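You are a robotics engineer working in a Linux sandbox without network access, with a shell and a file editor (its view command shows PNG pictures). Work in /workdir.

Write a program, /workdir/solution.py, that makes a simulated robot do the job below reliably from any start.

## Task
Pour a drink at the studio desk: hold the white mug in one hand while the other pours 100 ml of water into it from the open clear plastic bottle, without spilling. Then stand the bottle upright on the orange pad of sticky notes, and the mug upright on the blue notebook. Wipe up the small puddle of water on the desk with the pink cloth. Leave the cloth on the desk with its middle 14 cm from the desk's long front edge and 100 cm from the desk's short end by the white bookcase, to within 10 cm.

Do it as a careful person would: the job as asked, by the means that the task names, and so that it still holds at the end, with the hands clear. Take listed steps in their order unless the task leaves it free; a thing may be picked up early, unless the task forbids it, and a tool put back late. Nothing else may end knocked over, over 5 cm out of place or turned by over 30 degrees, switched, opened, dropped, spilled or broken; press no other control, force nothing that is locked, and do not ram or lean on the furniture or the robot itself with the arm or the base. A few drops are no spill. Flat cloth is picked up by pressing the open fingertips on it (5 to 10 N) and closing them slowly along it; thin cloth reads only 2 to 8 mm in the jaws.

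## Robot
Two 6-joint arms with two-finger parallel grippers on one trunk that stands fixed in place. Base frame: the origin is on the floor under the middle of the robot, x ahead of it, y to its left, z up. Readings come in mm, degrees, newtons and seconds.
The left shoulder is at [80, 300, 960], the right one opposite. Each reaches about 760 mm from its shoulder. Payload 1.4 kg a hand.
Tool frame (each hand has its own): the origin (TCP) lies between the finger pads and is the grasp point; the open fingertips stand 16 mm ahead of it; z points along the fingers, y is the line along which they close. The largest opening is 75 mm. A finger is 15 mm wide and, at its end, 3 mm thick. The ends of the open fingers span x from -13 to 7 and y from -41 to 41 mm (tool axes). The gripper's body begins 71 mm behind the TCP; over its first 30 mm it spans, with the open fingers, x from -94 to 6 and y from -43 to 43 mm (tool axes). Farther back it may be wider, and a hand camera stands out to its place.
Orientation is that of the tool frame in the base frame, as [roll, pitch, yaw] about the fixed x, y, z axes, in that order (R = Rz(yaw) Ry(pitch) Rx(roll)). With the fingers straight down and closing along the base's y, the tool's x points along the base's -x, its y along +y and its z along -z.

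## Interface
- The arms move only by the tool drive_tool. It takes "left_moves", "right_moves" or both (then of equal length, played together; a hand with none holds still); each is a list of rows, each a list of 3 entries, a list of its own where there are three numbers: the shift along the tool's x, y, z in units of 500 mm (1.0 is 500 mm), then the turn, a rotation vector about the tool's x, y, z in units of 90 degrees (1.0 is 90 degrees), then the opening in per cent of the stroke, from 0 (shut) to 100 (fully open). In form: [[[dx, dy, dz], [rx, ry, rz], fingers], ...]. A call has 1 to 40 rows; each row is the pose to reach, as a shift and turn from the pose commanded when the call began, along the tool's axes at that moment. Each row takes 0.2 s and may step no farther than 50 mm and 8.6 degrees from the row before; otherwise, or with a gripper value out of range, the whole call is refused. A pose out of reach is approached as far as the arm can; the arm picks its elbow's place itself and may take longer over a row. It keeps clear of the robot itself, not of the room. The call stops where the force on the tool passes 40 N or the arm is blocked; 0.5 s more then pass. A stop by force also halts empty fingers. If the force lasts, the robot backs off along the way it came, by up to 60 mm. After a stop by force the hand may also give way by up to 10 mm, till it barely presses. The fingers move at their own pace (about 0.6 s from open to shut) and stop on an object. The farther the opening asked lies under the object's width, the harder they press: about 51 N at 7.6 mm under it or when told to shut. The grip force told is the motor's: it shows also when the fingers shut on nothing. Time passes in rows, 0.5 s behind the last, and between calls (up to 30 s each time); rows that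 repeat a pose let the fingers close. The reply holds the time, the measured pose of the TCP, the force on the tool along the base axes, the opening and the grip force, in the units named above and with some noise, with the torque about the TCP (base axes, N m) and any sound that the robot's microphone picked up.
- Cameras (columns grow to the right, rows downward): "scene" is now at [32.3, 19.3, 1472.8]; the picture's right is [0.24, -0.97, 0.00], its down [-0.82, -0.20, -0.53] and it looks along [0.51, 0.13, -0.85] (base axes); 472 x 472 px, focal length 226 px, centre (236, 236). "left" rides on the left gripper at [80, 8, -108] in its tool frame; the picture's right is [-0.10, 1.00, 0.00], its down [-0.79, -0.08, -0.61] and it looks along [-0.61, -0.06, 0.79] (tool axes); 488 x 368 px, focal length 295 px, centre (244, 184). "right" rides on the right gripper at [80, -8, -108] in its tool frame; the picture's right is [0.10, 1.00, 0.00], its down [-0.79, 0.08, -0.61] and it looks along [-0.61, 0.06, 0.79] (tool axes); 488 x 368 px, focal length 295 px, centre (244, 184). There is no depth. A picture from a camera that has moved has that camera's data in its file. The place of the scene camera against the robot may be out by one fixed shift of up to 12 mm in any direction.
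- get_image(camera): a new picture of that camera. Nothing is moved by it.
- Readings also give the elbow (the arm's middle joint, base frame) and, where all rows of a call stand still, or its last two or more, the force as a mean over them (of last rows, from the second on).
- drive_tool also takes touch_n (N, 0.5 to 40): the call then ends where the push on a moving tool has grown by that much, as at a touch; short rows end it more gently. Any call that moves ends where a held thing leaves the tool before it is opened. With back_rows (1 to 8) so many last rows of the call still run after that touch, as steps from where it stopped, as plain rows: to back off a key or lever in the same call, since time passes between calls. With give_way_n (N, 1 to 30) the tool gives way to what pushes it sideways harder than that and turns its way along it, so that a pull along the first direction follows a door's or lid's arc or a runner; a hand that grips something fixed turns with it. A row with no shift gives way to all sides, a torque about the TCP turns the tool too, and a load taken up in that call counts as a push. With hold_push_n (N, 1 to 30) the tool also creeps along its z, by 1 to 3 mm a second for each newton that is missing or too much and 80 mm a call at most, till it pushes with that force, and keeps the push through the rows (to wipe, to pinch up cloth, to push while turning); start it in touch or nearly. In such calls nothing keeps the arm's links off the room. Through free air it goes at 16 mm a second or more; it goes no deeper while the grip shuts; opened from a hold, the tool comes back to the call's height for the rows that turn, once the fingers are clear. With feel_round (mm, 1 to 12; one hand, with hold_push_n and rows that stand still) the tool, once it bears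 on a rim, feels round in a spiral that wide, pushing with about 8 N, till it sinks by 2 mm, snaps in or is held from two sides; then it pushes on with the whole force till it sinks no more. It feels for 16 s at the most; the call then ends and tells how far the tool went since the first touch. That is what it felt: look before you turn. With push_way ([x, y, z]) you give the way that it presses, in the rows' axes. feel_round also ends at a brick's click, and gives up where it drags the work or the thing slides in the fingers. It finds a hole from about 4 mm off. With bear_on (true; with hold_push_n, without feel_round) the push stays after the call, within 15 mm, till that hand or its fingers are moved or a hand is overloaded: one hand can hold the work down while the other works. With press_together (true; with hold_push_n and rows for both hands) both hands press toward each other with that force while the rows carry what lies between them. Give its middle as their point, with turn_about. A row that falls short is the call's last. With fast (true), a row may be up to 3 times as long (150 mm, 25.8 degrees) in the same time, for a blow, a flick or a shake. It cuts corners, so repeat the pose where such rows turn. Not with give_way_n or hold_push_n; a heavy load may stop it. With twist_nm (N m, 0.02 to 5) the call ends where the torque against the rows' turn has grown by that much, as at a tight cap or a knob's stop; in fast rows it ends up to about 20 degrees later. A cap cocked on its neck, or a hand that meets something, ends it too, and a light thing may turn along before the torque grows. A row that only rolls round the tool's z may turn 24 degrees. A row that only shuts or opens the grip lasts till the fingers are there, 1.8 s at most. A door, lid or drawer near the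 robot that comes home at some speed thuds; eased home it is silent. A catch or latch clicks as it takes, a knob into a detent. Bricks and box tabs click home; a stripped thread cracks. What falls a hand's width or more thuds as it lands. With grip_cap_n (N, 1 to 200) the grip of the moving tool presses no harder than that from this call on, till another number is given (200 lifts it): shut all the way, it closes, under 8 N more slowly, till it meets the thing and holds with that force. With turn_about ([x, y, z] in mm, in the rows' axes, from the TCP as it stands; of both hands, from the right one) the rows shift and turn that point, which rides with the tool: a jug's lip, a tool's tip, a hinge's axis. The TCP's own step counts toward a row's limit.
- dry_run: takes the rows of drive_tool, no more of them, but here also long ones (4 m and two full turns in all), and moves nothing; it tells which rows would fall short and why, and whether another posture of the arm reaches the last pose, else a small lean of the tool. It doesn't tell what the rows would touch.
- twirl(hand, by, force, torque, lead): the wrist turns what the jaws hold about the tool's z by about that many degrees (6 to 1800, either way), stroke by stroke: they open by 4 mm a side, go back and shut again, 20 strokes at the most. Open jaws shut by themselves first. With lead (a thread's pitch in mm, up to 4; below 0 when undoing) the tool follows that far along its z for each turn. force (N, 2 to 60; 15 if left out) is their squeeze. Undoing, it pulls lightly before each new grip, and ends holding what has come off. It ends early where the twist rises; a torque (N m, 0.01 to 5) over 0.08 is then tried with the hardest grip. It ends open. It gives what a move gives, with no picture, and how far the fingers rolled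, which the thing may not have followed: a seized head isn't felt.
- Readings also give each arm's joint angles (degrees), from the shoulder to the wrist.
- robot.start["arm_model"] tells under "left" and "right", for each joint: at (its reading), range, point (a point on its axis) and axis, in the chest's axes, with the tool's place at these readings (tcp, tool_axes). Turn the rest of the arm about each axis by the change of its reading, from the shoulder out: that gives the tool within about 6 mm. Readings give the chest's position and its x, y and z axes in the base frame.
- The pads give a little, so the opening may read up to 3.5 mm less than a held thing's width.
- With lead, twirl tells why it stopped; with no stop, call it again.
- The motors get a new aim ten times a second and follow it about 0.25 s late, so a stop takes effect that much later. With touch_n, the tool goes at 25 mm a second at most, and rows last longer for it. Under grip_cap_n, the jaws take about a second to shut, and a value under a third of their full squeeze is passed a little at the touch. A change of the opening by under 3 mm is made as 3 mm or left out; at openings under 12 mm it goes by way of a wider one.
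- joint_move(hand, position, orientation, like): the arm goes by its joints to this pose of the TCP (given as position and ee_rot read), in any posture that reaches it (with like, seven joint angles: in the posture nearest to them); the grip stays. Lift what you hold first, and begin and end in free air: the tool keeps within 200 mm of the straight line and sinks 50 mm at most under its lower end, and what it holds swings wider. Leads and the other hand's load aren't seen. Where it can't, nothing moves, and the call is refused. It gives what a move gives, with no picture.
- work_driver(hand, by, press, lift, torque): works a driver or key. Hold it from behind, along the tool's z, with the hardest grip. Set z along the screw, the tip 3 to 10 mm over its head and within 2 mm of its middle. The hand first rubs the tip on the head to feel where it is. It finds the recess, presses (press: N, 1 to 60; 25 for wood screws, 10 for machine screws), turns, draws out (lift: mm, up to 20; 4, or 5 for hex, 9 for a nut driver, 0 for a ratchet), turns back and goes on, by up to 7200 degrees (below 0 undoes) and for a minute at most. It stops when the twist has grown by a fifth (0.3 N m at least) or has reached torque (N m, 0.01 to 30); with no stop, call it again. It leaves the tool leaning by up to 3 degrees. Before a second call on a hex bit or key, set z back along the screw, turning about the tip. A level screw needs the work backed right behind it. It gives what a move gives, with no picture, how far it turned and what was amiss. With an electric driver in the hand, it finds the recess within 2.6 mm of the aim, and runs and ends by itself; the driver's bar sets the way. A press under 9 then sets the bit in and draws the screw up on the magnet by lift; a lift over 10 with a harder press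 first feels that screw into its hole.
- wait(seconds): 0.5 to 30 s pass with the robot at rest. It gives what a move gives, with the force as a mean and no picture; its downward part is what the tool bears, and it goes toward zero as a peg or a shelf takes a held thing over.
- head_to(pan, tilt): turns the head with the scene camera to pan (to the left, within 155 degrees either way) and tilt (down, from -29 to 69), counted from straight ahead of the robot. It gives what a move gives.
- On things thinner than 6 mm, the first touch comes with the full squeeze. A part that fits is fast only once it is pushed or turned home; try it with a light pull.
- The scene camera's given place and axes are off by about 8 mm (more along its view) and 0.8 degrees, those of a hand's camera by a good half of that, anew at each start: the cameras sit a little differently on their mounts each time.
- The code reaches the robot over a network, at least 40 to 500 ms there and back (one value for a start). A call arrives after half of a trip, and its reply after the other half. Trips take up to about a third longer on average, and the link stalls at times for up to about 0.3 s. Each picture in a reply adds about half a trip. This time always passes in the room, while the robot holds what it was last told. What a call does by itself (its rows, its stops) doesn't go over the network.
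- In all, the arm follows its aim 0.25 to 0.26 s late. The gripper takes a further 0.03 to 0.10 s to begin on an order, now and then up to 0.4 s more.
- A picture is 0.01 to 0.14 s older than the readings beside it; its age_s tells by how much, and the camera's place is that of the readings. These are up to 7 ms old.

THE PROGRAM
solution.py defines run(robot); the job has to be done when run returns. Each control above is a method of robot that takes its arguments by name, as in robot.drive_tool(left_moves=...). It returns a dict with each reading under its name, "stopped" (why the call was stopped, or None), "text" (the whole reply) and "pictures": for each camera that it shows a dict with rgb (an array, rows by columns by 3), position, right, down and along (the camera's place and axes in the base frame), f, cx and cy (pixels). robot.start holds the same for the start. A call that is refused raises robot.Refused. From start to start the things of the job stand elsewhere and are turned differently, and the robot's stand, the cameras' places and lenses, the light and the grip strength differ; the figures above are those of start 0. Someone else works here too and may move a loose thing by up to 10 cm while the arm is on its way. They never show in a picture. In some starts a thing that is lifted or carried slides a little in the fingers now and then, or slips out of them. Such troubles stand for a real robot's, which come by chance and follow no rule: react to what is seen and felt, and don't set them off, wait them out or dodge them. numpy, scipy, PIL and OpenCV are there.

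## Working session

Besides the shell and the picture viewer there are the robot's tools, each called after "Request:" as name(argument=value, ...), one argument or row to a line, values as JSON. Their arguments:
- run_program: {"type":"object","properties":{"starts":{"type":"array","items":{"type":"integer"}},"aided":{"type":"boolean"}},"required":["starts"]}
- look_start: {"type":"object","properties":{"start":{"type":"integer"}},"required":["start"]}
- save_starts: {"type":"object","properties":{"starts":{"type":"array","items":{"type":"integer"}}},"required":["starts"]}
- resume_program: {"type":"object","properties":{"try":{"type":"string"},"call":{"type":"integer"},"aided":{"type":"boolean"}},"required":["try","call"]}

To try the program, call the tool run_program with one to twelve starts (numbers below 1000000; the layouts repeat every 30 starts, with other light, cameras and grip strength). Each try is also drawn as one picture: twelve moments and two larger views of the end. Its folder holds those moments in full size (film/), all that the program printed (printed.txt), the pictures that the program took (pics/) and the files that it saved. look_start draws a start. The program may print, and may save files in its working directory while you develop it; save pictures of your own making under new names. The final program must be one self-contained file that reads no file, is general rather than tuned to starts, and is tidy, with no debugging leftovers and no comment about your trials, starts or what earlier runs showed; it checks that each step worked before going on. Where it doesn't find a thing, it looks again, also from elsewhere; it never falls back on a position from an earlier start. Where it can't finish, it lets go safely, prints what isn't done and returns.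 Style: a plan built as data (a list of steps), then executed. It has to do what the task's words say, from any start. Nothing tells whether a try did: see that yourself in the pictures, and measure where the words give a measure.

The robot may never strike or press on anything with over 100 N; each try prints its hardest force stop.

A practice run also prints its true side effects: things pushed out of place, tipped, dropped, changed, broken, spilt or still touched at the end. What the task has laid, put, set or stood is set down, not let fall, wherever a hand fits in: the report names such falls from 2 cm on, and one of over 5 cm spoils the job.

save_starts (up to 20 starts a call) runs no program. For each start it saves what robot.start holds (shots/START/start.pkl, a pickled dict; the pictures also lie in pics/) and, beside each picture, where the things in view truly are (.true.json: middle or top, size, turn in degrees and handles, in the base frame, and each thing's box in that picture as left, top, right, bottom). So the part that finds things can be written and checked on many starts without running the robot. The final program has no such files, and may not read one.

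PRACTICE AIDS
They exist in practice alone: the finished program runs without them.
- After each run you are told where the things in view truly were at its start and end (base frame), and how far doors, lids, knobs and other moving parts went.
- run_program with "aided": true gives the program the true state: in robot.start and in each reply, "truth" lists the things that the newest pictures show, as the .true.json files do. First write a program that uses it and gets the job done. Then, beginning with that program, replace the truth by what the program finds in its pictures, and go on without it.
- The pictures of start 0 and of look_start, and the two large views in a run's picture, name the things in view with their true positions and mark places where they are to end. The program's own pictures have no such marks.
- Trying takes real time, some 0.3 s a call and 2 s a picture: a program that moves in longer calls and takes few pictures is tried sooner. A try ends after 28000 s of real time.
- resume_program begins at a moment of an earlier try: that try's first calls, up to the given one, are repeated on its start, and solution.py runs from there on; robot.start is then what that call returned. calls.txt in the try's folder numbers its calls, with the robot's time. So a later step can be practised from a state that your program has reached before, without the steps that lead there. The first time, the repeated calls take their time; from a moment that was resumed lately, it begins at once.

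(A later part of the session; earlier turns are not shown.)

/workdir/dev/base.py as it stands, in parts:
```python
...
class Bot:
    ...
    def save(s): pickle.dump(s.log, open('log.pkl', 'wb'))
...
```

Request:
run_program(
  starts=[180,181,182,183,184,185,186,188,189,190,198,200],
)

```text
start 180: the program ran to its end; ended at 355 s after 219 calls; force stops 0; side effects: none; picture: runs/036_start180/film.png
truly, at the start (base frame, mm): mug middle [552.0, 83.0, 797.0], turned -36.0 degrees; water bottle middle [556.0, -87.0, 856.0], turned -129.0 degrees; sticky notes middle [677.0, -265.0, 755.0], turned -46.0 degrees; blue notebook middle [321.0, 206.0, 758.0], turned 178.0 degrees; pink microfibre cloth middle [481.0, 629.0, 756.0], its own corners [[393.0, 558.0, 752.0], [403.0, 554.0, 754.0], [404.0, 554.0, 757.0], [399.0, 569.0, 763.0]], 28% lying open; desk side leaf top [750.0, -198.0, 750.0], turned -45.0 degrees; notebook cover middle [321.0, 206.0, 767.0], turned to -0.0 degrees (shut 0.0, open 178.0); ratchet screwdriver middle [259.0, 434.0, 768.0], turned -123.0 degrees; battery charger middle [735.0, 127.0, 765.0], turned -45.0 degrees; knob controller middle [199.0, 654.0, 832.0], turned -46.0 degrees; marker pen middle [792.0, 297.0, 759.0], turned 43.0 degrees; controller stand middle [207.0, 656.0, 820.0], turned -45.0 degrees; lid middle [693.0, 28.0, 756.0], turned -45.0 degrees
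truly, at the end (base frame, mm): mug middle [316.0, 190.0, 815.0], turned -111.0 degrees; water bottle middle [677.0, -266.0, 866.0], turned -152.0 degrees; sticky notes middle [677.0, -265.0, 755.0], turned -46.0 degrees; blue notebook middle [321.0, 206.0, 758.0], turned 179.0 degrees; pink microfibre cloth middle [486.0, 76.0, 767.0], its own corners [[441.0, -24.0, 759.0], [403.0, 34.0, 751.0], [403.0, 32.0, 755.0], [403.0, 56.0, 758.0]], 20% lying open; desk side leaf top [750.0, -198.0, 750.0], turned -45.0 degrees; ratchet screwdriver middle [259.0, 434.0, 768.0], turned -123.0 degrees; bit case lid middle [255.0, 516.0, 763.0], turned to -0.0 degrees (shut 0.0, open 150.0); bit case middle [255.0, 516.0, 756.0], turned -72.0 degrees; knob controller middle [199.0, 654.0, 832.0], turned -46.0 degrees; notebook cover middle [321.0, 206.0, 767.0], turned to -0.0 degrees (shut 0.0, open 178.0); controller cord middle [421.0, 715.0, 778.0]
truly, parts that move: notebook cover turns from 0 (shut) to 178 (open) degrees: -0 at the start, -0 to -0 on the way, -0 at the end; bit case lid turns from 0 (shut) to 150 (open) degrees: -0 at the start, -0 to -0 on the way, -0 at the end; charger switch slides from 0 (shut) to 10 (open) mm: 0 at the start, 0 to 0 on the way, 0 at the end; tape record key slides from 0 (shut) to 4 (open) mm: -0 at the start, -0 to -0 on the way, -0 at the end; sixteenth encoder knob turns from -140 (shut) to 140 (open) degrees: -0 at the start, -0 to -0 on the way, -0 at the end; twelfth encoder knob turns from -140 (shut) to 140 (open) degrees: -0 at the start, -0 to -0 on the way, -0 at the end; eighth encoder knob turns from -140 (shut) to 140 (open) degrees: -0 at the start, -0 to -0 on the way, -0 at the end; fifteenth encoder knob turns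 from -140 (shut) to 140 (open) degrees: -0 at the start, -0 to -0 on the way, -0 at the end
Done; the mug holds about 99 ml.

start 181: the program ran to its end; ended at 427 s after 212 calls; force stops 0; side effects: none; picture: runs/036_start181/film.png
truly, at the start (base frame, mm): mug middle [532.0, 83.0, 797.0], turned 24.0 degrees; water bottle middle [683.0, -14.0, 856.0], turned 33.0 degrees; sticky notes middle [622.0, -123.0, 755.0], turned -169.0 degrees; blue notebook middle [358.0, 215.0, 758.0], turned -28.0 degrees; pink microfibre cloth middle [516.0, 664.0, 756.0], its own corners [[428.0, 594.0, 752.0], [438.0, 590.0, 754.0], [440.0, 589.0, 757.0], [434.0, 604.0, 763.0]], 28% lying open; desk side leaf top [785.0, -163.0, 750.0], turned -45.0 degrees; notebook cover middle [358.0, 215.0, 767.0], turned to -0.0 degrees (shut 0.0, open 178.0); ratchet screwdriver middle [295.0, 469.0, 768.0], turned -123.0 degrees; battery charger middle [771.0, 163.0, 765.0], turned -45.0 degrees; knob controller middle [234.0, 689.0, 832.0], turned -46.0 degrees; lid middle [728.0, 64.0, 756.0], turned -45.0 degrees; controller stand middle [242.0, 692.0, 820.0], turned -45.0 degrees
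truly, at the end (base frame, mm): mug middle [358.0, 203.0, 815.0], turned -90.0 degrees; water bottle middle [627.0, -124.0, 866.0], turned 26.0 degrees; sticky notes middle [622.0, -123.0, 755.0], turned -169.0 degrees; blue notebook middle [358.0, 215.0, 758.0], turned -28.0 degrees; pink microfibre cloth middle [513.0, 102.0, 767.0], its own corners [[433.0, 45.0, 751.0], [441.0, 45.0, 758.0], [441.0, 43.0, 764.0], [438.0, 73.0, 765.0]], 18% lying open; desk side leaf top [785.0, -163.0, 750.0], turned -45.0 degrees; ratchet screwdriver middle [295.0, 469.0, 768.0], turned -123.0 degrees; bit case lid middle [290.0, 551.0, 763.0], turned to -0.0 degrees (shut 0.0, open 150.0); bit case middle [290.0, 552.0, 756.0], turned -72.0 degrees; notebook cover middle [358.0, 215.0, 767.0], turned to -0.0 degrees (shut 0.0, open 178.0); controller stand middle [242.0, 692.0, 820.0], turned -45.0 degrees; controller cord middle [457.0, 751.0, 778.0]
truly, parts that move: notebook cover turns from 0 (shut) to 178 (open) degrees: -0 at the start, -0 to -0 on the way, -0 at the end; bit case lid turns from 0 (shut) to 150 (open) degrees: -0 at the start, -0 to -0 on the way, -0 at the end; send button slides from 0 (shut) to 2 (open) mm: -0 at the start, -0 to -0 on the way, -0 at the end; charger switch slides from 0 (shut) to 10 (open) mm: 0 at the start, 0 to 0 on the way, 0 at the end; tape play key slides from 0 (shut) to 4 (open) mm: -0 at the start, -0 to -0 on the way, -0 at the end; tape record key slides from 0 (shut) to 4 (open) mm: -0 at the start, -0 to -0 on the way, -0 at the end; cassette lid turns from 0 (shut) to 100 (open) degrees: -0 at the start, -0 to -0 on the way, -0 at the end; sixteenth encoder knob turns from -140 (shut) to 140 (open) degrees: -0 at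 the start, -0 to -0 on the way, -0 at the end
Done; the mug holds about 107 ml.

start 182: the program ran to its end; ended at 403 s after 265 calls; force stops 0; side effects: none; picture: runs/036_start182/film.png
truly, at the start (base frame, mm): mug middle [477.0, 20.0, 797.0], turned -177.0 degrees; water bottle middle [633.0, -22.0, 856.0], turned 103.0 degrees; sticky notes middle [808.0, -196.0, 755.0], turned -164.0 degrees; blue notebook middle [331.0, 247.0, 758.0], turned 67.0 degrees; pink microfibre cloth middle [516.0, 664.0, 756.0], its own corners [[428.0, 594.0, 752.0], [438.0, 590.0, 754.0], [440.0, 589.0, 757.0], [434.0, 604.0, 763.0]], 28% lying open; desk side leaf top [785.0, -163.0, 750.0], turned -45.0 degrees; notebook cover middle [331.0, 247.0, 767.0], turned to -0.0 degrees (shut 0.0, open 178.0); ratchet screwdriver middle [295.0, 469.0, 768.0], turned -123.0 degrees; battery charger middle [771.0, 163.0, 765.0], turned -45.0 degrees; knob controller middle [234.0, 689.0, 832.0], turned -46.0 degrees; lid middle [728.0, 64.0, 756.0], turned -45.0 degrees; controller stand middle [242.0, 692.0, 820.0], turned -45.0 degrees
truly, at the end (base frame, mm): mug middle [311.0, 243.0, 815.0], turned 171.0 degrees; water bottle middle [802.0, -194.0, 866.0], turned 85.0 degrees; sticky notes middle [808.0, -196.0, 755.0], turned -164.0 degrees; blue notebook middle [331.0, 247.0, 758.0], turned 67.0 degrees; pink microfibre cloth middle [521.0, 111.0, 766.0], its own corners [[424.0, 157.0, 751.0], [455.0, 48.0, 755.0], [445.0, 50.0, 767.0], [444.0, 66.0, 774.0]], 22% lying open; desk side leaf top [785.0, -163.0, 750.0], turned -45.0 degrees; ratchet screwdriver middle [295.0, 469.0, 768.0], turned -123.0 degrees; bit case lid middle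 [290.0, 551.0, 763.0], turned to -0.0 degrees (shut 0.0, open 150.0); bit case middle [290.0, 552.0, 756.0], turned -72.0 degrees; notebook cover middle [331.0, 247.0, 767.0], turned to -0.0 degrees (shut 0.0, open 178.0); spare lead plug middle [434.0, 648.0, 753.0], turned 60.0 degrees
truly, parts that move: notebook cover turns from 0 (shut) to 178 (open) degrees: -0 at the start, -0 to -0 on the way, -0 at the end; bit case lid turns from 0 (shut) to 150 (open) degrees: -0 at the start, -0 to -0 on the way, -0 at the end; sixteenth encoder knob turns from -140 (shut) to 140 (open) degrees: -0 at the start, -0 to -0 on the way, -0 at the end; send button slides from 0 (shut) to 2 (open) mm: -0 at the start, -0 to -0 on the way, -0 at the end; charger switch slides from 0 (shut) to 10 (open) mm: 0 at the start, 0 to 0 on the way, 0 at the end; tape record key slides from 0 (shut) to 4 (open) mm: -0 at the start, -0 to -0 on the way, -0 at the end; tape play key slides from 0 (shut) to 4 (open) mm: -0 at the start, -0 to -0 on the way, -0 at the end; tape rewind key slides from 0 (shut) to 4 (open) mm: -0 at the start, -0 to -0 on the way, -0 at the end
pour 100 ml into the mug: the mug is no longer where it was
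Done; the mug holds about 98 ml.

start 183: the program ran to its end; ended at 315 s after 200 calls; force stops 0; side effects: none; picture: runs/036_start183/film.png
truly, at the start (base frame, mm): mug middle [518.0, 124.0, 797.0], turned 171.0 degrees; water bottle middle [627.0, -76.0, 856.0], turned 28.0 degrees; sticky notes middle [812.0, -173.0, 755.0], turned 68.0 degrees; blue notebook middle [346.0, 205.0, 758.0], turned -45.0 degrees; pink microfibre cloth middle [516.0, 594.0, 756.0], its own corners [[428.0, 523.0, 752.0], [438.0, 519.0, 754.0], [440.0, 519.0, 757.0], [434.0, 533.0, 763.0]], 28% lying open; desk side leaf top [785.0, -233.0, 750.0], turned -45.0 degrees; notebook cover middle [346.0, 205.0, 767.0], turned to -0.0 degrees (shut 0.0, open 178.0); ratchet screwdriver middle [295.0, 398.0, 768.0], turned -123.0 degrees; bit case lid middle [290.0, 481.0, 763.0], turned to -0.0 degrees (shut 0.0, open 150.0); knob controller middle [234.0, 618.0, 832.0], turned -46.0 degrees; controller stand middle [242.0, 621.0, 820.0], turned -45.0 degrees; battery charger middle [771.0, 92.0, 765.0], turned -45.0 degrees
truly, at the end (base frame, mm): mug middle [330.0, 211.0, 815.0], turned 167.0 degrees; water bottle middle [795.0, -176.0, 866.0], turned 22.0 degrees; sticky notes middle [812.0, -172.0, 755.0], turned 68.0 degrees; blue notebook middle [346.0, 205.0, 758.0], turned -45.0 degrees; pink microfibre cloth middle [478.0, 53.0, 770.0], its own corners [[392.0, 21.0, 751.0], [400.0, 14.0, 759.0], [399.0, 11.0, 764.0], [396.0, 31.0, 781.0]], 18% lying open; desk side leaf top [785.0, -233.0, 750.0], turned -45.0 degrees; controller plug middle [308.0, 596.0, 856.0], turned 44.0 degrees; fourth encoder knob middle [278.0, 608.0,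 870.0], turned to -0.0 degrees (shut -140.0, open 140.0); eighth encoder knob middle [262.0, 593.0, 856.0], turned to -0.0 degrees (shut -140.0, open 140.0); twelfth encoder knob middle [245.0, 577.0, 842.0], turned to -0.0 degrees (shut -140.0, open 140.0); sixteenth encoder knob middle [229.0, 562.0, 828.0], turned to -0.0 degrees (shut -140.0, open 140.0); bit case lid middle [290.0, 481.0, 763.0], turned to -0.0 degrees (shut 0.0, open 150.0); ratchet screwdriver middle [295.0, 398.0, 768.0], turned -123.0 degrees; bit case middle [290.0, 481.0, 756.0], turned -72.0 degrees; knob controller middle [234.0, 618.0, 832.0], turned -46.0 degrees; controller stand middle [242.0, 621.0, 820.0], turned -45.0 degrees
truly, parts that move: notebook cover turns from 0 (shut) to 178 (open) degrees: -0 at the start, -0 to -0 on the way, -0 at the end; bit case lid turns from 0 (shut) to 150 (open) degrees: -0 at the start, -0 to -0 on the way, -0 at the end; delete key slides from 0 (shut) to 1 (open) mm: -0 at the start, -0 to -0 on the way, -0 at the end; enter key slides from 0 (shut) to 1 (open) mm: -0 at the start, -0 to -0 on the way, -0 at the end; second shift key slides from 0 (shut) to 1 (open) mm: -0 at the start, -0 to -0 on the way, -0 at the end; quote key slides from 0 (shut) to 1 (open) mm: -0 at the start, -0 to -0 on the way, -0 at the end; eighth encoder knob turns from -140 (shut) to 140 (open) degrees: -0 at the start, -0 to -0 on the way, -0 at the end; twelfth encoder knob turns from -140 (shut) to 140 (open) degrees: -0 at the start, -0 to -0 on the way, -0 at the end
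Done; the mug holds about 97 ml.

start 184: the program ran to its end; ended at 384 s after 221 calls; force stops 0; side effects: none; picture: runs/036_start184/film.png
truly, at the start (base frame, mm): mug middle [446.0, 24.0, 797.0], turned -40.0 degrees; water bottle middle [646.0, 8.0, 856.0], turned -154.0 degrees; sticky notes middle [769.0, -130.0, 755.0], turned -118.0 degrees; blue notebook middle [405.0, 238.0, 758.0], turned -47.0 degrees; pink microfibre cloth middle [551.0, 629.0, 756.0], its own corners [[463.0, 558.0, 752.0], [474.0, 554.0, 754.0], [475.0, 554.0, 757.0], [469.0, 569.0, 763.0]], 28% lying open; desk side leaf top [820.0, -198.0, 750.0], turned -45.0 degrees; notebook cover middle [405.0, 238.0, 767.0], turned to -0.0 degrees (shut 0.0, open 178.0); ratchet screwdriver middle [330.0, 434.0, 768.0], turned -123.0 degrees; bit case lid middle [325.0, 516.0, 763.0], turned to -0.0 degrees (shut 0.0, open 150.0); knob controller middle [270.0, 654.0, 832.0], turned -46.0 degrees; controller stand middle [278.0, 656.0, 820.0], turned -45.0 degrees
truly, at the end (base frame, mm): mug middle [395.0, 218.0, 815.0], turned -106.0 degrees; water bottle middle [766.0, -128.0, 866.0], turned -168.0 degrees; sticky notes middle [769.0, -130.0, 755.0], turned -118.0 degrees; blue notebook middle [405.0, 238.0, 758.0], turned -47.0 degrees; pink microfibre cloth middle [518.0, 79.0, 766.0], its own corners [[426.0, 54.0, 751.0], [432.0, 54.0, 756.0], [433.0, 49.0, 760.0], [434.0, 58.0, 776.0]], 17% lying open; desk side leaf top [820.0, -198.0, 750.0], turned -45.0 degrees; ratchet screwdriver middle [330.0, 434.0, 768.0], turned -123.0 degrees; sixteenth encoder knob middle [265.0, 597.0, 828.0], turned to -0.0 degrees (shut -140.0, open 140.0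); controller plug middle [344.0, 632.0, 856.0], turned 44.0 degrees; bit case lid middle [325.0, 516.0, 763.0], turned to -0.0 degrees (shut 0.0, open 150.0); bit case middle [325.0, 516.0, 756.0], turned -72.0 degrees; knob controller middle [270.0, 654.0, 832.0], turned -46.0 degrees; notebook cover middle [405.0, 238.0, 767.0], turned to -0.0 degrees (shut 0.0, open 178.0); controller stand middle [278.0, 656.0, 820.0], turned -45.0 degrees
truly, parts that move: notebook cover turns from 0 (shut) to 178 (open) degrees: -0 at the start, -0 to -0 on the way, -0 at the end; bit case lid turns from 0 (shut) to 150 (open) degrees: -0 at the start, -0 to -0 on the way, -0 at the end; right key slides from 0 (shut) to 1 (open) mm: -0 at the start, -0 to -0 on the way, -0 at the end; backslash key slides from 0 (shut) to 1 (open) mm: -0 at the start, -0 to -0 on the way, -0 at the end; enter key slides from 0 (shut) to 1 (open) mm: -0 at the start, -0 to -0 on the way, -0 at the end; delete key slides from 0 (shut) to 1 (open) mm: -0 at the start, -0 to -0 on the way, -0 at the end; twelfth encoder knob turns from -140 (shut) to 140 (open) degrees: -0 at the start, -0 to -0 on the way, -0 at the end; eighth encoder knob turns from -140 (shut) to 140 (open) degrees: -0 at the start, -0 to -0 on the way, -0 at the end
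Done; the mug holds about 99 ml.

start 185: the program ran to its end; ended at 468 s after 253 calls; force stops 0; side effects: none; picture: runs/036_start185/film.png
truly, at the start (base frame, mm): mug middle [394.0, -42.0, 797.0], turned -141.0 degrees; water bottle middle [581.0, -140.0, 856.0], turned -21.0 degrees; sticky notes middle [725.0, -317.0, 755.0], turned -109.0 degrees; blue notebook middle [289.0, 152.0, 758.0], turned 114.0 degrees; pink microfibre cloth middle [481.0, 558.0, 756.0], its own corners [[393.0, 487.0, 752.0], [403.0, 483.0, 754.0], [404.0, 483.0, 757.0], [399.0, 498.0, 763.0]], 28% lying open; desk side leaf top [750.0, -269.0, 750.0], turned -45.0 degrees; ratchet screwdriver middle [259.0, 363.0, 768.0], turned -123.0 degrees; notebook cover middle [289.0, 152.0, 767.0], turned to -0.0 degrees (shut 0.0, open 178.0); bit case lid middle [255.0, 445.0, 763.0], turned to -0.0 degrees (shut 0.0, open 150.0); knob controller middle [199.0, 583.0, 832.0], turned -46.0 degrees; lid middle [693.0, -42.0, 756.0], turned -45.0 degrees; marker pen middle [792.0, 226.0, 759.0], turned 43.0 degrees; battery charger middle [735.0, 57.0, 765.0], turned -45.0 degrees
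truly, at the end (base frame, mm): mug middle [276.0, 138.0, 815.0], turned -137.0 degrees; water bottle middle [725.0, -316.0, 866.0], turned -39.0 degrees; sticky notes middle [725.0, -317.0, 755.0], turned -109.0 degrees; blue notebook middle [289.0, 152.0, 758.0], turned 113.0 degrees; pink microfibre cloth middle [448.0, 22.0, 766.0], its own corners [[442.0, 117.0, 751.0], [419.0, 119.0, 755.0], [430.0, 124.0, 762.0], [452.0, 120.0, 758.0]], 20% lying open; desk side leaf top [750.0, -269.0, 750.0], turned -45.0 degrees; controller plug middle [273.0, 561.0, 856.0], turned 44.0 degrees; bit case lid middle [255.0, 445.0, 763.0], turned to -0.0 degrees (shut 0.0, open 150.0); bit case middle [255.0, 445.0, 756.0], turned -72.0 degrees; knob controller middle [199.0, 583.0, 832.0], turned -46.0 degrees; ratchet screwdriver middle [259.0, 363.0, 768.0], turned -123.0 degrees; controller stand middle [207.0, 586.0, 820.0], turned -45.0 degrees; controller cord middle [421.0, 645.0, 778.0]; notebook cover middle [289.0, 152.0, 767.0], turned to -0.0 degrees (shut 0.0, open 178.0)
truly, parts that move: notebook cover turns from 0 (shut) to 178 (open) degrees: -0 at the start, -0 to -0 on the way, -0 at the end; bit case lid turns from 0 (shut) to 150 (open) degrees: -0 at the start, -0 to -0 on the way, -0 at the end; delete key slides from 0 (shut) to 1 (open) mm: -0 at the start, -0 to -0 on the way, -0 at the end; enter key slides from 0 (shut) to 1 (open) mm: -0 at the start, -0 to -0 on the way, -0 at the end; second shift key slides from 0 (shut) to 1 (open) mm: -0 at the start, -0 to -0 on the way, -0 at the end; charger switch slides from 0 (shut) to 10 (open) mm: 0 at the start, 0 to 0 on the way, 0 at the end; fourth encoder knob turns from -140 (shut) to 140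 (open) degrees: -0 at the start, -0 to -0 on the way, -0 at the end; third encoder knob turns from -140 (shut) to 140 (open) degrees: -0 at the start, -0 to -0 on the way, -0 at the end
pour 100 ml into the mug: the mug is no longer where it was
Done; the mug holds about 100 ml.

start 186: the program ran to its end; ended at 628 s after 386 calls; force stops 0; side effects: none; picture: runs/036_start186/film.png
truly, at the start (base frame, mm): mug middle [545.0, 84.0, 797.0], turned -110.0 degrees; water bottle middle [733.0, -72.0, 856.0], turned -167.0 degrees; sticky notes middle [581.0, -77.0, 755.0], turned 20.0 degrees; blue notebook middle [401.0, 276.0, 758.0], turned -49.0 degrees; pink microfibre cloth middle [516.0, 664.0, 756.0], its own corners [[428.0, 594.0, 752.0], [438.0, 590.0, 754.0], [440.0, 589.0, 757.0], [434.0, 604.0, 763.0]], 28% lying open; desk side leaf top [785.0, -163.0, 750.0], turned -45.0 degrees; notebook cover middle [402.0, 276.0, 767.0], turned to -0.0 degrees (shut 0.0, open 178.0); ratchet screwdriver middle [295.0, 469.0, 768.0], turned -123.0 degrees; knob controller middle [234.0, 689.0, 832.0], turned -46.0 degrees; battery charger middle [771.0, 163.0, 765.0], turned -45.0 degrees; lid middle [728.0, 64.0, 756.0], turned -45.0 degrees
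truly, at the end (base frame, mm): mug middle [390.0, 259.0, 815.0], turned -134.0 degrees; water bottle middle [589.0, -75.0, 866.0], turned -164.0 degrees; sticky notes middle [581.0, -77.0, 755.0], turned 20.0 degrees; blue notebook middle [401.0, 276.0, 758.0], turned -49.0 degrees; pink microfibre cloth middle [496.0, 99.0, 767.0], its own corners [[418.0, 132.0, 751.0], [411.0, 121.0, 751.0], [405.0, 114.0, 762.0], [412.0, 117.0, 770.0]], 20% lying open; desk side leaf top [785.0, -163.0, 750.0], turned -45.0 degrees; eleventh encoder knob middle [228.0, 666.0, 842.0], turned to -0.0 degrees (shut -140.0, open 140.0); seventh encoder knob middle [244.0, 681.0, 856.0], turned to -0.0 degrees (shut -140.0, open 140.0); twelfth encoder knob middle [245.0, 648.0, 842.0], turned to -0.0 degrees (shut -140.0, open 140.0); eighth encoder knob middle [262.0, 663.0, 856.0], turned to -0.0 degrees (shut -140.0, open 140.0); tenth encoder knob middle [211.0, 684.0, 842.0], turned to -0.0 degrees (shut -140.0, open 140.0); sixth encoder knob middle [227.0, 699.0, 856.0], turned to -0.0 degrees (shut -140.0, open 140.0); fifteenth encoder knob middle [212.0, 650.0, 828.0], turned to -0.0 degrees (shut -140.0, open 140.0); third encoder knob middle [261.0, 697.0, 870.0], turned to -0.0 degrees (shut -140.0, open 140.0); sixteenth encoder knob middle [229.0, 632.0, 828.0], turned to -0.0 degrees (shut -140.0, open 140.0); fourth encoder knob middle [278.0, 679.0, 870.0], turned to -0.0 degrees (shut -140.0, open 140.0)
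truly, parts that move: notebook cover turns from 0 (shut) to 178 (open) degrees: -0 at the start, -0 to -0 on the way, -0 at the end; bit case lid turns from 0 (shut) to 150 (open) degrees: -0 at the start, -0 to -0 on the way, -0 at the end; charger switch slides from 0 (shut) to 10 (open) mm: 0 at the start, 0 to 0 on the way, 0 at the end; send button slides from 0 (shut) to 2 (open) mm: -0 at the start, -0 to -0 on the way, -0 at the end; tape record key slides from 0 (shut) to 4 (open) mm: -0 at the start, -0 to -0 on the way, -0 at the end; tape play key slides from 0 (shut) to 4 (open) mm: -0 at the start, -0 to -0 on the way, -0 at the end; tape rewind key slides from 0 (shut) to 4 (open) mm: -0 at the start, -0 to -0 on the way, -0 at the end; cassette lid turns from 0 (shut) to 100 (open) degrees: -0 at the start, -0 to -0 on the way, -0 at the end
wipe up the puddle: the cloth was not found
wipe up the puddle: the cloth is no longer where it was
wipe up the puddle: the cloth is no longer where it was
wipe up the puddle: the cloth is no longer where it was
leave the cloth in its place: the cloth was not found
leave the cloth in its place: the cloth was not found
leave the cloth in its place: the cloth was not found
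leave the cloth in its place: the cloth was not found
leave the cloth in its place: the cloth was not found
leave the cloth in its place: the cloth was not found
leave the cloth in its place: the cloth was not found
leave the cloth in its place: the cloth was not found
Not done: leave the cloth in its place

start 188: the program ran to its end; ended at 413 s after 223 calls; force stops 0; side effects: none; picture: runs/036_start188/film.png
truly, at the start (base frame, mm): mug middle [465.0, 79.0, 797.0], turned 57.0 degrees; water bottle middle [524.0, -46.0, 856.0], turned 80.0 degrees; sticky notes middle [645.0, -98.0, 755.0], turned 76.0 degrees; blue notebook middle [335.0, 235.0, 758.0], turned 16.0 degrees; pink microfibre cloth middle [481.0, 629.0, 756.0], its own corners [[393.0, 558.0, 752.0], [403.0, 554.0, 754.0], [404.0, 554.0, 757.0], [399.0, 569.0, 763.0]], 28% lying open; desk side leaf top [750.0, -198.0, 750.0], turned -45.0 degrees; notebook cover middle [335.0, 235.0, 767.0], turned to -0.0 degrees (shut 0.0, open 178.0); ratchet screwdriver middle [259.0, 434.0, 768.0], turned -123.0 degrees; controller plug middle [273.0, 632.0, 856.0], turned 44.0 degrees; seventh encoder knob middle [209.0, 646.0, 856.0], turned to -0.0 degrees (shut -140.0, open 140.0); third encoder knob middle [225.0, 662.0, 870.0], turned to -0.0 degrees (shut -140.0, open 140.0); battery charger middle [735.0, 127.0, 765.0], turned -45.0 degrees; charger switch middle [723.0, 83.0, 775.0], slid to 0.0 (shut 0.0, open 10.0); knob controller middle [199.0, 654.0, 832.0], turned -46.0 degrees; tenth encoder knob middle [175.0, 649.0, 842.0], turned to -0.0 degrees (shut -140.0, open 140.0); marker pen middle [792.0, 297.0, 759.0], turned 43.0 degrees
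truly, at the end (base frame, mm): mug middle [328.0, 248.0, 815.0], turned 101.0 degrees; water bottle middle [640.0, -97.0, 866.0], turned 70.0 degrees; sticky notes middle [645.0, -98.0, 755.0], turned 76.0 degrees; blue notebook middle [335.0, 235.0, 758.0], turned 16.0 degrees; pink microfibre cloth middle [453.0, 84.0, 767.0], its own corners [[363.0, 44.0, 762.0], [382.0, 20.0, 766.0], [380.0, 17.0, 769.0], [373.0, 38.0, 786.0]], 17% lying open; desk side leaf top [750.0, -198.0, 750.0], turned -45.0 degrees; ratchet screwdriver middle [259.0, 434.0, 768.0], turned -123.0 degrees; bit case lid middle [255.0, 516.0, 763.0], turned to -0.0 degrees (shut 0.0, open 150.0); bit case middle [255.0, 516.0, 756.0], turned -72.0 degrees; notebook cover middle [335.0, 235.0, 767.0], turned to -0.0 degrees (shut 0.0, open 178.0); spare lead plug middle [399.0, 613.0, 753.0], turned 61.0 degrees; controller cord middle [421.0, 715.0, 778.0]
truly, parts that move: notebook cover turns from 0 (shut) to 178 (open) degrees: -0 at the start, -0 to -0 on the way, -0 at the end; seventh encoder knob turns from -140 (shut) to 140 (open) degrees: -0 at the start, -0 to -0 on the way, -0 at the end; third encoder knob turns from -140 (shut) to 140 (open) degrees: -0 at the start, -0 to -0 on the way, -0 at the end; charger switch slides from 0 (shut) to 10 (open) mm: 0 at the start, 0 to 0 on the way, 0 at the end; tenth encoder knob turns from -140 (shut) to 140 (open) degrees: -0 at the start, -0 to -0 on the way, -0 at the end; second encoder knob turns from -140 (shut) to 140 (open) degrees: -0 at the start, -0 to -0 on the way, -0 at the end; sixth encoder knob turns from -140 (shut) to 140 (open) degrees: -0 at the start, -0 to -0 on the way, -0 at the end; first encoder knob turns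 from -140 (shut) to 140 (open) degrees: -0 at the start, -0 to -0 on the way, -0 at the end
Done; the mug holds about 96 ml.

start 189: the program ran to its end; ended at 380 s after 240 calls; force stops 0; side effects: none; picture: runs/036_start189/film.png
truly, at the start (base frame, mm): mug middle [459.0, 45.0, 797.0], turned 175.0 degrees; water bottle middle [515.0, -80.0, 856.0], turned -81.0 degrees; sticky notes middle [629.0, -161.0, 755.0], turned 115.0 degrees; blue notebook middle [360.0, 181.0, 758.0], turned -51.0 degrees; pink microfibre cloth middle [481.0, 629.0, 756.0], its own corners [[393.0, 558.0, 752.0], [403.0, 554.0, 754.0], [404.0, 554.0, 757.0], [399.0, 569.0, 763.0]], 28% lying open; desk side leaf top [750.0, -198.0, 750.0], turned -45.0 degrees; notebook cover middle [361.0, 181.0, 767.0], turned to -0.0 degrees (shut 0.0, open 178.0); ratchet screwdriver middle [259.0, 434.0, 768.0], turned -123.0 degrees; battery charger middle [735.0, 127.0, 765.0], turned -45.0 degrees; knob controller middle [199.0, 654.0, 832.0], turned -46.0 degrees; charger switch middle [723.0, 83.0, 775.0], slid to 0.0 (shut 0.0, open 10.0); controller stand middle [207.0, 656.0, 820.0], turned -45.0 degrees; marker pen middle [792.0, 297.0, 759.0], turned 43.0 degrees; lid middle [693.0, 28.0, 756.0], turned -45.0 degrees
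truly, at the end (base frame, mm): mug middle [338.0, 179.0, 815.0], turned -179.0 degrees; water bottle middle [623.0, -159.0, 866.0], turned -92.0 degrees; sticky notes middle [629.0, -160.0, 755.0], turned 115.0 degrees; blue notebook middle [360.0, 181.0, 758.0], turned -51.0 degrees; pink microfibre cloth middle [478.0, 57.0, 769.0], its own corners [[382.0, 50.0, 751.0], [389.0, 39.0, 759.0], [389.0, 36.0, 762.0], [394.0, 63.0, 773.0]], 18% lying open; desk side leaf top [750.0, -198.0, 750.0], turned -45.0 degrees; ratchet screwdriver middle [259.0, 434.0, 768.0], turned -123.0 degrees; bit case lid middle [255.0, 516.0, 763.0], turned to -0.0 degrees (shut 0.0, open 150.0); bit case middle [255.0, 516.0, 756.0], turned -72.0 degrees; notebook cover middle [361.0, 181.0, 767.0], turned to -0.0 degrees (shut 0.0, open 178.0); controller cord middle [421.0, 715.0, 778.0]
truly, parts that move: notebook cover turns from 0 (shut) to 178 (open) degrees: -0 at the start, -0 to -0 on the way, -0 at the end; charger switch slides from 0 (shut) to 10 (open) mm: 0 at the start, 0 to 0 on the way, 0 at the end; bit case lid turns from 0 (shut) to 150 (open) degrees: -0 at the start, -0 to -0 on the way, -0 at the end; fourth encoder knob turns from -140 (shut) to 140 (open) degrees: -0 at the start, -0 to -0 on the way, -0 at the end; tape record key slides from 0 (shut) to 4 (open) mm: -0 at the start, -0 to -0 on the way, -0 at the end; tape play key slides from 0 (shut) to 4 (open) mm: -0 at the start, -0 to -0 on the way, -0 at the end; fourteenth encoder knob turns from -140 (shut) to 140 (open) degrees: -0 at the start, -0 to -0 on the way, -0 at the end; fifth encoder knob turns from -140 (shut) to 140 (open) degrees: -0 at the start, -0 to -0 on the way, -0 at the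 end
Done; the mug holds about 98 ml.

start 190: the program ran to its end; ended at 328 s after 208 calls; force stops 0; side effects: none; picture: runs/036_start190/film.png
truly, at the start (base frame, mm): mug middle [454.0, -29.0, 797.0], turned -77.0 degrees; water bottle middle [583.0, -101.0, 856.0], turned 131.0 degrees; sticky notes middle [723.0, -123.0, 755.0], turned -50.0 degrees; blue notebook middle [347.0, 248.0, 758.0], turned -10.0 degrees; pink microfibre cloth middle [481.0, 629.0, 756.0], its own corners [[393.0, 558.0, 752.0], [403.0, 554.0, 754.0], [404.0, 554.0, 757.0], [399.0, 569.0, 763.0]], 28% lying open; desk side leaf top [750.0, -198.0, 750.0], turned -45.0 degrees; notebook cover middle [347.0, 248.0, 767.0], turned to -0.0 degrees (shut 0.0, open 178.0); ratchet screwdriver middle [259.0, 434.0, 768.0], turned -123.0 degrees; battery charger middle [735.0, 127.0, 765.0], turned -45.0 degrees; charger switch middle [723.0, 83.0, 775.0], slid to 0.0 (shut 0.0, open 10.0); knob controller middle [199.0, 654.0, 832.0], turned -46.0 degrees; marker pen middle [792.0, 297.0, 759.0], turned 43.0 degrees; controller stand middle [207.0, 656.0, 820.0], turned -45.0 degrees; lid middle [693.0, 28.0, 756.0], turned -45.0 degrees
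truly, at the end (base frame, mm): mug middle [338.0, 233.0, 815.0], turned -112.0 degrees; water bottle middle [716.0, -124.0, 866.0], turned 125.0 degrees; sticky notes middle [723.0, -123.0, 755.0], turned -50.0 degrees; blue notebook middle [347.0, 248.0, 758.0], turned -10.0 degrees; pink microfibre cloth middle [477.0, 91.0, 768.0], its own corners [[380.0, 113.0, 757.0], [384.0, 95.0, 761.0], [383.0, 92.0, 764.0], [388.0, 103.0, 779.0]], 18% lying open; desk side leaf top [750.0, -198.0, 750.0], turned -45.0 degrees; ratchet screwdriver middle [259.0, 434.0, 768.0], turned -123.0 degrees; bit case lid middle [255.0, 516.0, 763.0], turned to -0.0 degrees (shut 0.0, open 150.0); bit case middle [255.0, 516.0, 756.0], turned -72.0 degrees; notebook cover middle [347.0, 248.0, 767.0], turned to -0.0 degrees (shut 0.0, open 178.0); spare lead plug middle [399.0, 613.0, 753.0], turned 61.0 degrees; controller stand middle [207.0, 656.0, 820.0], turned -45.0 degrees; controller cord middle [421.0, 715.0, 778.0]
truly, parts that move: notebook cover turns from 0 (shut) to 178 (open) degrees: -0 at the start, -0 to -0 on the way, -0 at the end; charger switch slides from 0 (shut) to 10 (open) mm: 0 at the start, 0 to 0 on the way, 0 at the end; bit case lid turns from 0 (shut) to 150 (open) degrees: -0 at the start, -0 to -0 on the way, -0 at the end; tape record key slides from 0 (shut) to 4 (open) mm: -0 at the start, -0 to -0 on the way, -0 at the end; tape play key slides from 0 (shut) to 4 (open) mm: -0 at the start, -0 to -0 on the way, -0 at the end; sixteenth encoder knob turns from -140 (shut) to 140 (open) degrees: -0 at the start, -0 to -0 on the way, -0 at the end; fourth encoder knob turns from -140 (shut) to 140 (open) degrees: -0 at the start, -0 to -0 on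 the way, -0 at the end; eighth encoder knob turns from -140 (shut) to 140 (open) degrees: -0 at the start, -0 to -0 on the way, -0 at the end
Done; the mug holds about 100 ml.

start 198: the program ran to its end; ended at 372 s after 245 calls; force stops 0; side effects: none; picture: runs/036_start198/film.png
truly, at the start (base frame, mm): mug middle [483.0, -43.0, 797.0], turned 165.0 degrees; water bottle middle [613.0, -127.0, 856.0], turned -128.0 degrees; sticky notes middle [686.0, -236.0, 755.0], turned -164.0 degrees; blue notebook middle [336.0, 183.0, 758.0], turned 134.0 degrees; pink microfibre cloth middle [516.0, 594.0, 756.0], its own corners [[428.0, 523.0, 752.0], [438.0, 519.0, 754.0], [440.0, 519.0, 757.0], [434.0, 533.0, 763.0]], 28% lying open; desk side leaf top [785.0, -233.0, 750.0], turned -45.0 degrees; notebook cover middle [336.0, 183.0, 767.0], turned to -0.0 degrees (shut 0.0, open 178.0); ratchet screwdriver middle [295.0, 398.0, 768.0], turned -123.0 degrees; bit case lid middle [290.0, 481.0, 763.0], turned to -0.0 degrees (shut 0.0, open 150.0); bit case middle [290.0, 481.0, 756.0], turned -72.0 degrees; knob controller middle [234.0, 618.0, 832.0], turned -46.0 degrees; controller stand middle [242.0, 621.0, 820.0], turned -45.0 degrees; battery charger middle [771.0, 92.0, 765.0], turned -45.0 degrees; marker pen middle [827.0, 262.0, 759.0], turned 43.0 degrees
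truly, at the end (base frame, mm): mug middle [318.0, 186.0, 815.0], turned 170.0 degrees; water bottle middle [691.0, -236.0, 866.0], turned -140.0 degrees; sticky notes middle [686.0, -236.0, 755.0], turned -163.0 degrees; blue notebook middle [336.0, 183.0, 758.0], turned 134.0 degrees; pink microfibre cloth middle [496.0, 48.0, 768.0], its own corners [[403.0, 31.0, 751.0], [412.0, 24.0, 755.0], [413.0, 20.0, 757.0], [413.0, 35.0, 764.0]], 17% lying open; desk side leaf top [785.0, -233.0, 750.0], turned -45.0 degrees; controller plug middle [308.0, 596.0, 856.0], turned 44.0 degrees; fourth encoder knob middle [278.0, 608.0, 870.0], turned to -0.0 degrees (shut -140.0, open 140.0); eighth encoder knob middle [262.0, 593.0, 856.0], turned to -0.0 degrees (shut -140.0, open 140.0); twelfth encoder knob middle [245.0, 577.0, 842.0], turned to -0.0 degrees (shut -140.0, open 140.0); sixteenth encoder knob middle [229.0, 562.0, 828.0], turned to -0.0 degrees (shut -140.0, open 140.0); ratchet screwdriver middle [295.0, 398.0, 768.0], turned -123.0 degrees; bit case lid middle [290.0, 481.0, 763.0], turned to -0.0 degrees (shut 0.0, open 150.0); bit case middle [290.0, 481.0, 756.0], turned -72.0 degrees; knob controller middle [234.0, 618.0, 832.0], turned -46.0 degrees; controller stand middle [242.0, 621.0, 820.0], turned -45.0 degrees
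truly, parts that move: notebook cover turns from 0 (shut) to 178 (open) degrees: -0 at the start, -0 to -0 on the way, -0 at the end; bit case lid turns from 0 (shut) to 150 (open) degrees: -0 at the start, -0 to -0 on the way, -0 at the end; backslash key slides from 0 (shut) to 1 (open) mm: -0 at the start, -0 to -0 on the way, -0 at the end; right key slides from 0 (shut) to 1 (open) mm: -0 at the start, -0 to -0 on the way, -0 at the end; delete key slides from 0 (shut) to 1 (open) mm: -0 at the start, -0 to -0 on the way, -0 at the end; eighth encoder knob turns from -140 (shut) to 140 (open) degrees: -0 at the start, -0 to -0 on the way, -0 at the end; twelfth encoder knob turns from -140 (shut) to 140 (open) degrees: -0 at the start, -0 to -0 on the way, -0 at the end; sixteenth encoder knob turns from -140 (shut) to 140 (open) degrees: -0 at the start, -0 to -0 on the way, -0 at the end
Done; the mug holds about 101 ml.

start 200: the program ran to its end; ended at 355 s after 237 calls; force stops 0; side effects: none; picture: runs/036_start200/film.png
truly, at the start (base frame, mm): mug middle [483.0, 20.0, 797.0], turned 107.0 degrees; water bottle middle [760.0, -84.0, 856.0], turned 12.0 degrees; sticky notes middle [612.0, -190.0, 755.0], turned -64.0 degrees; blue notebook middle [358.0, 196.0, 758.0], turned 107.0 degrees; pink microfibre cloth middle [516.0, 594.0, 756.0], its own corners [[428.0, 523.0, 752.0], [438.0, 519.0, 754.0], [440.0, 519.0, 757.0], [434.0, 533.0, 763.0]], 28% lying open; desk side leaf top [785.0, -233.0, 750.0], turned -45.0 degrees; notebook cover middle [358.0, 197.0, 767.0], turned to -0.0 degrees (shut 0.0, open 178.0); ratchet screwdriver middle [295.0, 398.0, 768.0], turned -123.0 degrees; bit case lid middle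 [290.0, 481.0, 763.0], turned to -0.0 degrees (shut 0.0, open 150.0); knob controller middle [234.0, 618.0, 832.0], turned -46.0 degrees; controller stand middle [242.0, 621.0, 820.0], turned -45.0 degrees; battery charger middle [771.0, 92.0, 765.0], turned -45.0 degrees
truly, at the end (base frame, mm): mug middle [347.0, 219.0, 815.0], turned 104.0 degrees; water bottle middle [621.0, -191.0, 866.0], turned 6.0 degrees; sticky notes middle [612.0, -189.0, 755.0], turned -64.0 degrees; blue notebook middle [358.0, 196.0, 758.0], turned 107.0 degrees; pink microfibre cloth middle [506.0, 29.0, 765.0], its own corners [[412.0, 3.0, 751.0], [414.0, 7.0, 754.0], [415.0, 4.0, 757.0], [418.0, 24.0, 762.0]], 21% lying open; desk side leaf top [785.0, -233.0, 750.0], turned -45.0 degrees; controller plug middle [308.0, 596.0, 856.0], turned 44.0 degrees; fourth encoder knob middle [278.0, 608.0, 870.0], turned to -0.0 degrees (shut -140.0, open 140.0); eighth encoder knob middle [262.0, 593.0, 856.0], turned to -0.0 degrees (shut -140.0, open 140.0); twelfth encoder knob middle [245.0, 577.0, 842.0], turned to -0.0 degrees (shut -140.0, open 140.0); sixteenth encoder knob middle [229.0, 562.0, 828.0], turned to -0.0 degrees (shut -140.0, open 140.0); bit case lid middle [290.0, 481.0, 763.0], turned to -0.0 degrees (shut 0.0, open 150.0); ratchet screwdriver middle [295.0, 398.0, 768.0], turned -123.0 degrees; bit case middle [290.0, 481.0, 756.0], turned -72.0 degrees; knob controller middle [234.0, 618.0, 832.0], turned -46.0 degrees; controller stand middle [242.0, 621.0, 820.0], turned -45.0 degrees
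truly, parts that move: notebook cover turns from 0 (shut) to 178 (open) degrees: -0 at the start, -0 to -0 on the way, -0 at the end; bit case lid turns from 0 (shut) to 150 (open) degrees: -0 at the start, -0 to -0 on the way, -0 at the end; backslash key slides from 0 (shut) to 1 (open) mm: -0 at the start, -0 to -0 on the way, -0 at the end; right key slides from 0 (shut) to 1 (open) mm: -0 at the start, -0 to -0 on the way, -0 at the end; delete key slides from 0 (shut) to 1 (open) mm: -0 at the start, -0 to -0 on the way, -0 at the end; enter key slides from 0 (shut) to 1 (open) mm: -0 at the start, -0 to -0 on the way, -0 at the end; charger switch slides from 0 (shut) to 10 (open) mm: 0 at the start, 0 to 0 on the way, 0 at the end; fourth encoder knob turns from -140 (shut) to 140 (open) degrees: -0 at the start, -0 to -0 on the way, -0 at the end
Done; the mug holds about 97 ml.
```

```bash
cd /workdir && cat dev/empty.py; tail -5 runs/035_start179/calls.txt
```

```text
import numpy as np
from scipy.spatial.transform import Rotation as Rot
def run(robot):
    r=robot.start; R=Rot.from_euler('xyz',r['left_ee_rot'],degrees=True); p=np.array(r['left_position'])
    out=p-[60,300,0]; out[2]=0; out/=np.linalg.norm(out)
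    goal=np.array([60,300,1060])+560*out; d=R.inv().apply(goal-p)
    robot.drive_tool(left_moves=[[list(d*k/20/500),[0,0,0],0] for k in range(1,21)][:8])
    w=R.inv().apply(-np.cross([0,0,1],out))*115
    r=robot.drive_tool(left_moves=[[list(d*0.6*min(1,k/20)/500),list(w*k/32/90),0] for k in range(1,33)])
    r=robot.wait(seconds=8)
    print('tilt',np.degrees(np.arccos(-Rot.from_euler('xyz',r['left_ee_rot'],degrees=True).as_matrix()[2,2])))
254 411.7 s drive_tool
255 413.8 s drive_tool
256 416.7 s drive_tool
257 416.8 s get_image
258 420.6 s drive_tool
```

```bash
cd /workdir; ls runs/036_start186/pics | grep png | tail -70 | tr '\n' ' '; python3 - <<'E'
import glob, numpy as np, cv2
from PIL import Image
fs=sorted(glob.glob('runs/036_start186/pics/*_left.png'),key=lambda f:int(f.split('/')[-1].split('_')[0]))
fs=fs[-72:-36]
t=[]
for f in fs:
    im=np.array(Image.open(f).convert('RGB').resize((244,184)))
    cv2.putText(im,f.split('/')[-1][:3],(4,14),0,0.5,(255,255,0),1); t.append(im)
Image.fromarray(np.vstack([np.hstack(t[i:i+6]) for i in range(0,36,6)])).save('m186.png')
E
```

```text
258_left.png 260_left.png 262_left.png 265_left.png 267_left.png 269_left.png 271_left.png 273_left.png 276_left.png 278_left.png 282_left.png 284_left.png 286_left.png 288_left.png 291_left.png 293_left.png 297_left.png 299_left.png 301_left.png 303_left.png 306_left.png 308_left.png 312_left.png 314_left.png 316_left.png 318_left.png 321_left.png 323_left.png 325_left.png 339_left.png 348_left.png 350_left.png 352_left.png 354_left.png 356_left.png 358_left.png 361_left.png 363_left.png 365_left.png 367_left.png 369_left.png 371_left.png 373_left.png 376_left.png 378_left.png 380_left.png 382_left.png 384_left.png 386_left.png 389_left.png 391_left.png 393_left.png 395_left.png 397_left.png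 399_left.png 401_left.png 404_left.png 406_left.png 408_left.png 410_left.png 412_left.png 414_left.png 416_left.png 418_left.png 421_left.png 423_left.png 425_left.png 427_left.png 429_left.png 431_left.png 
```

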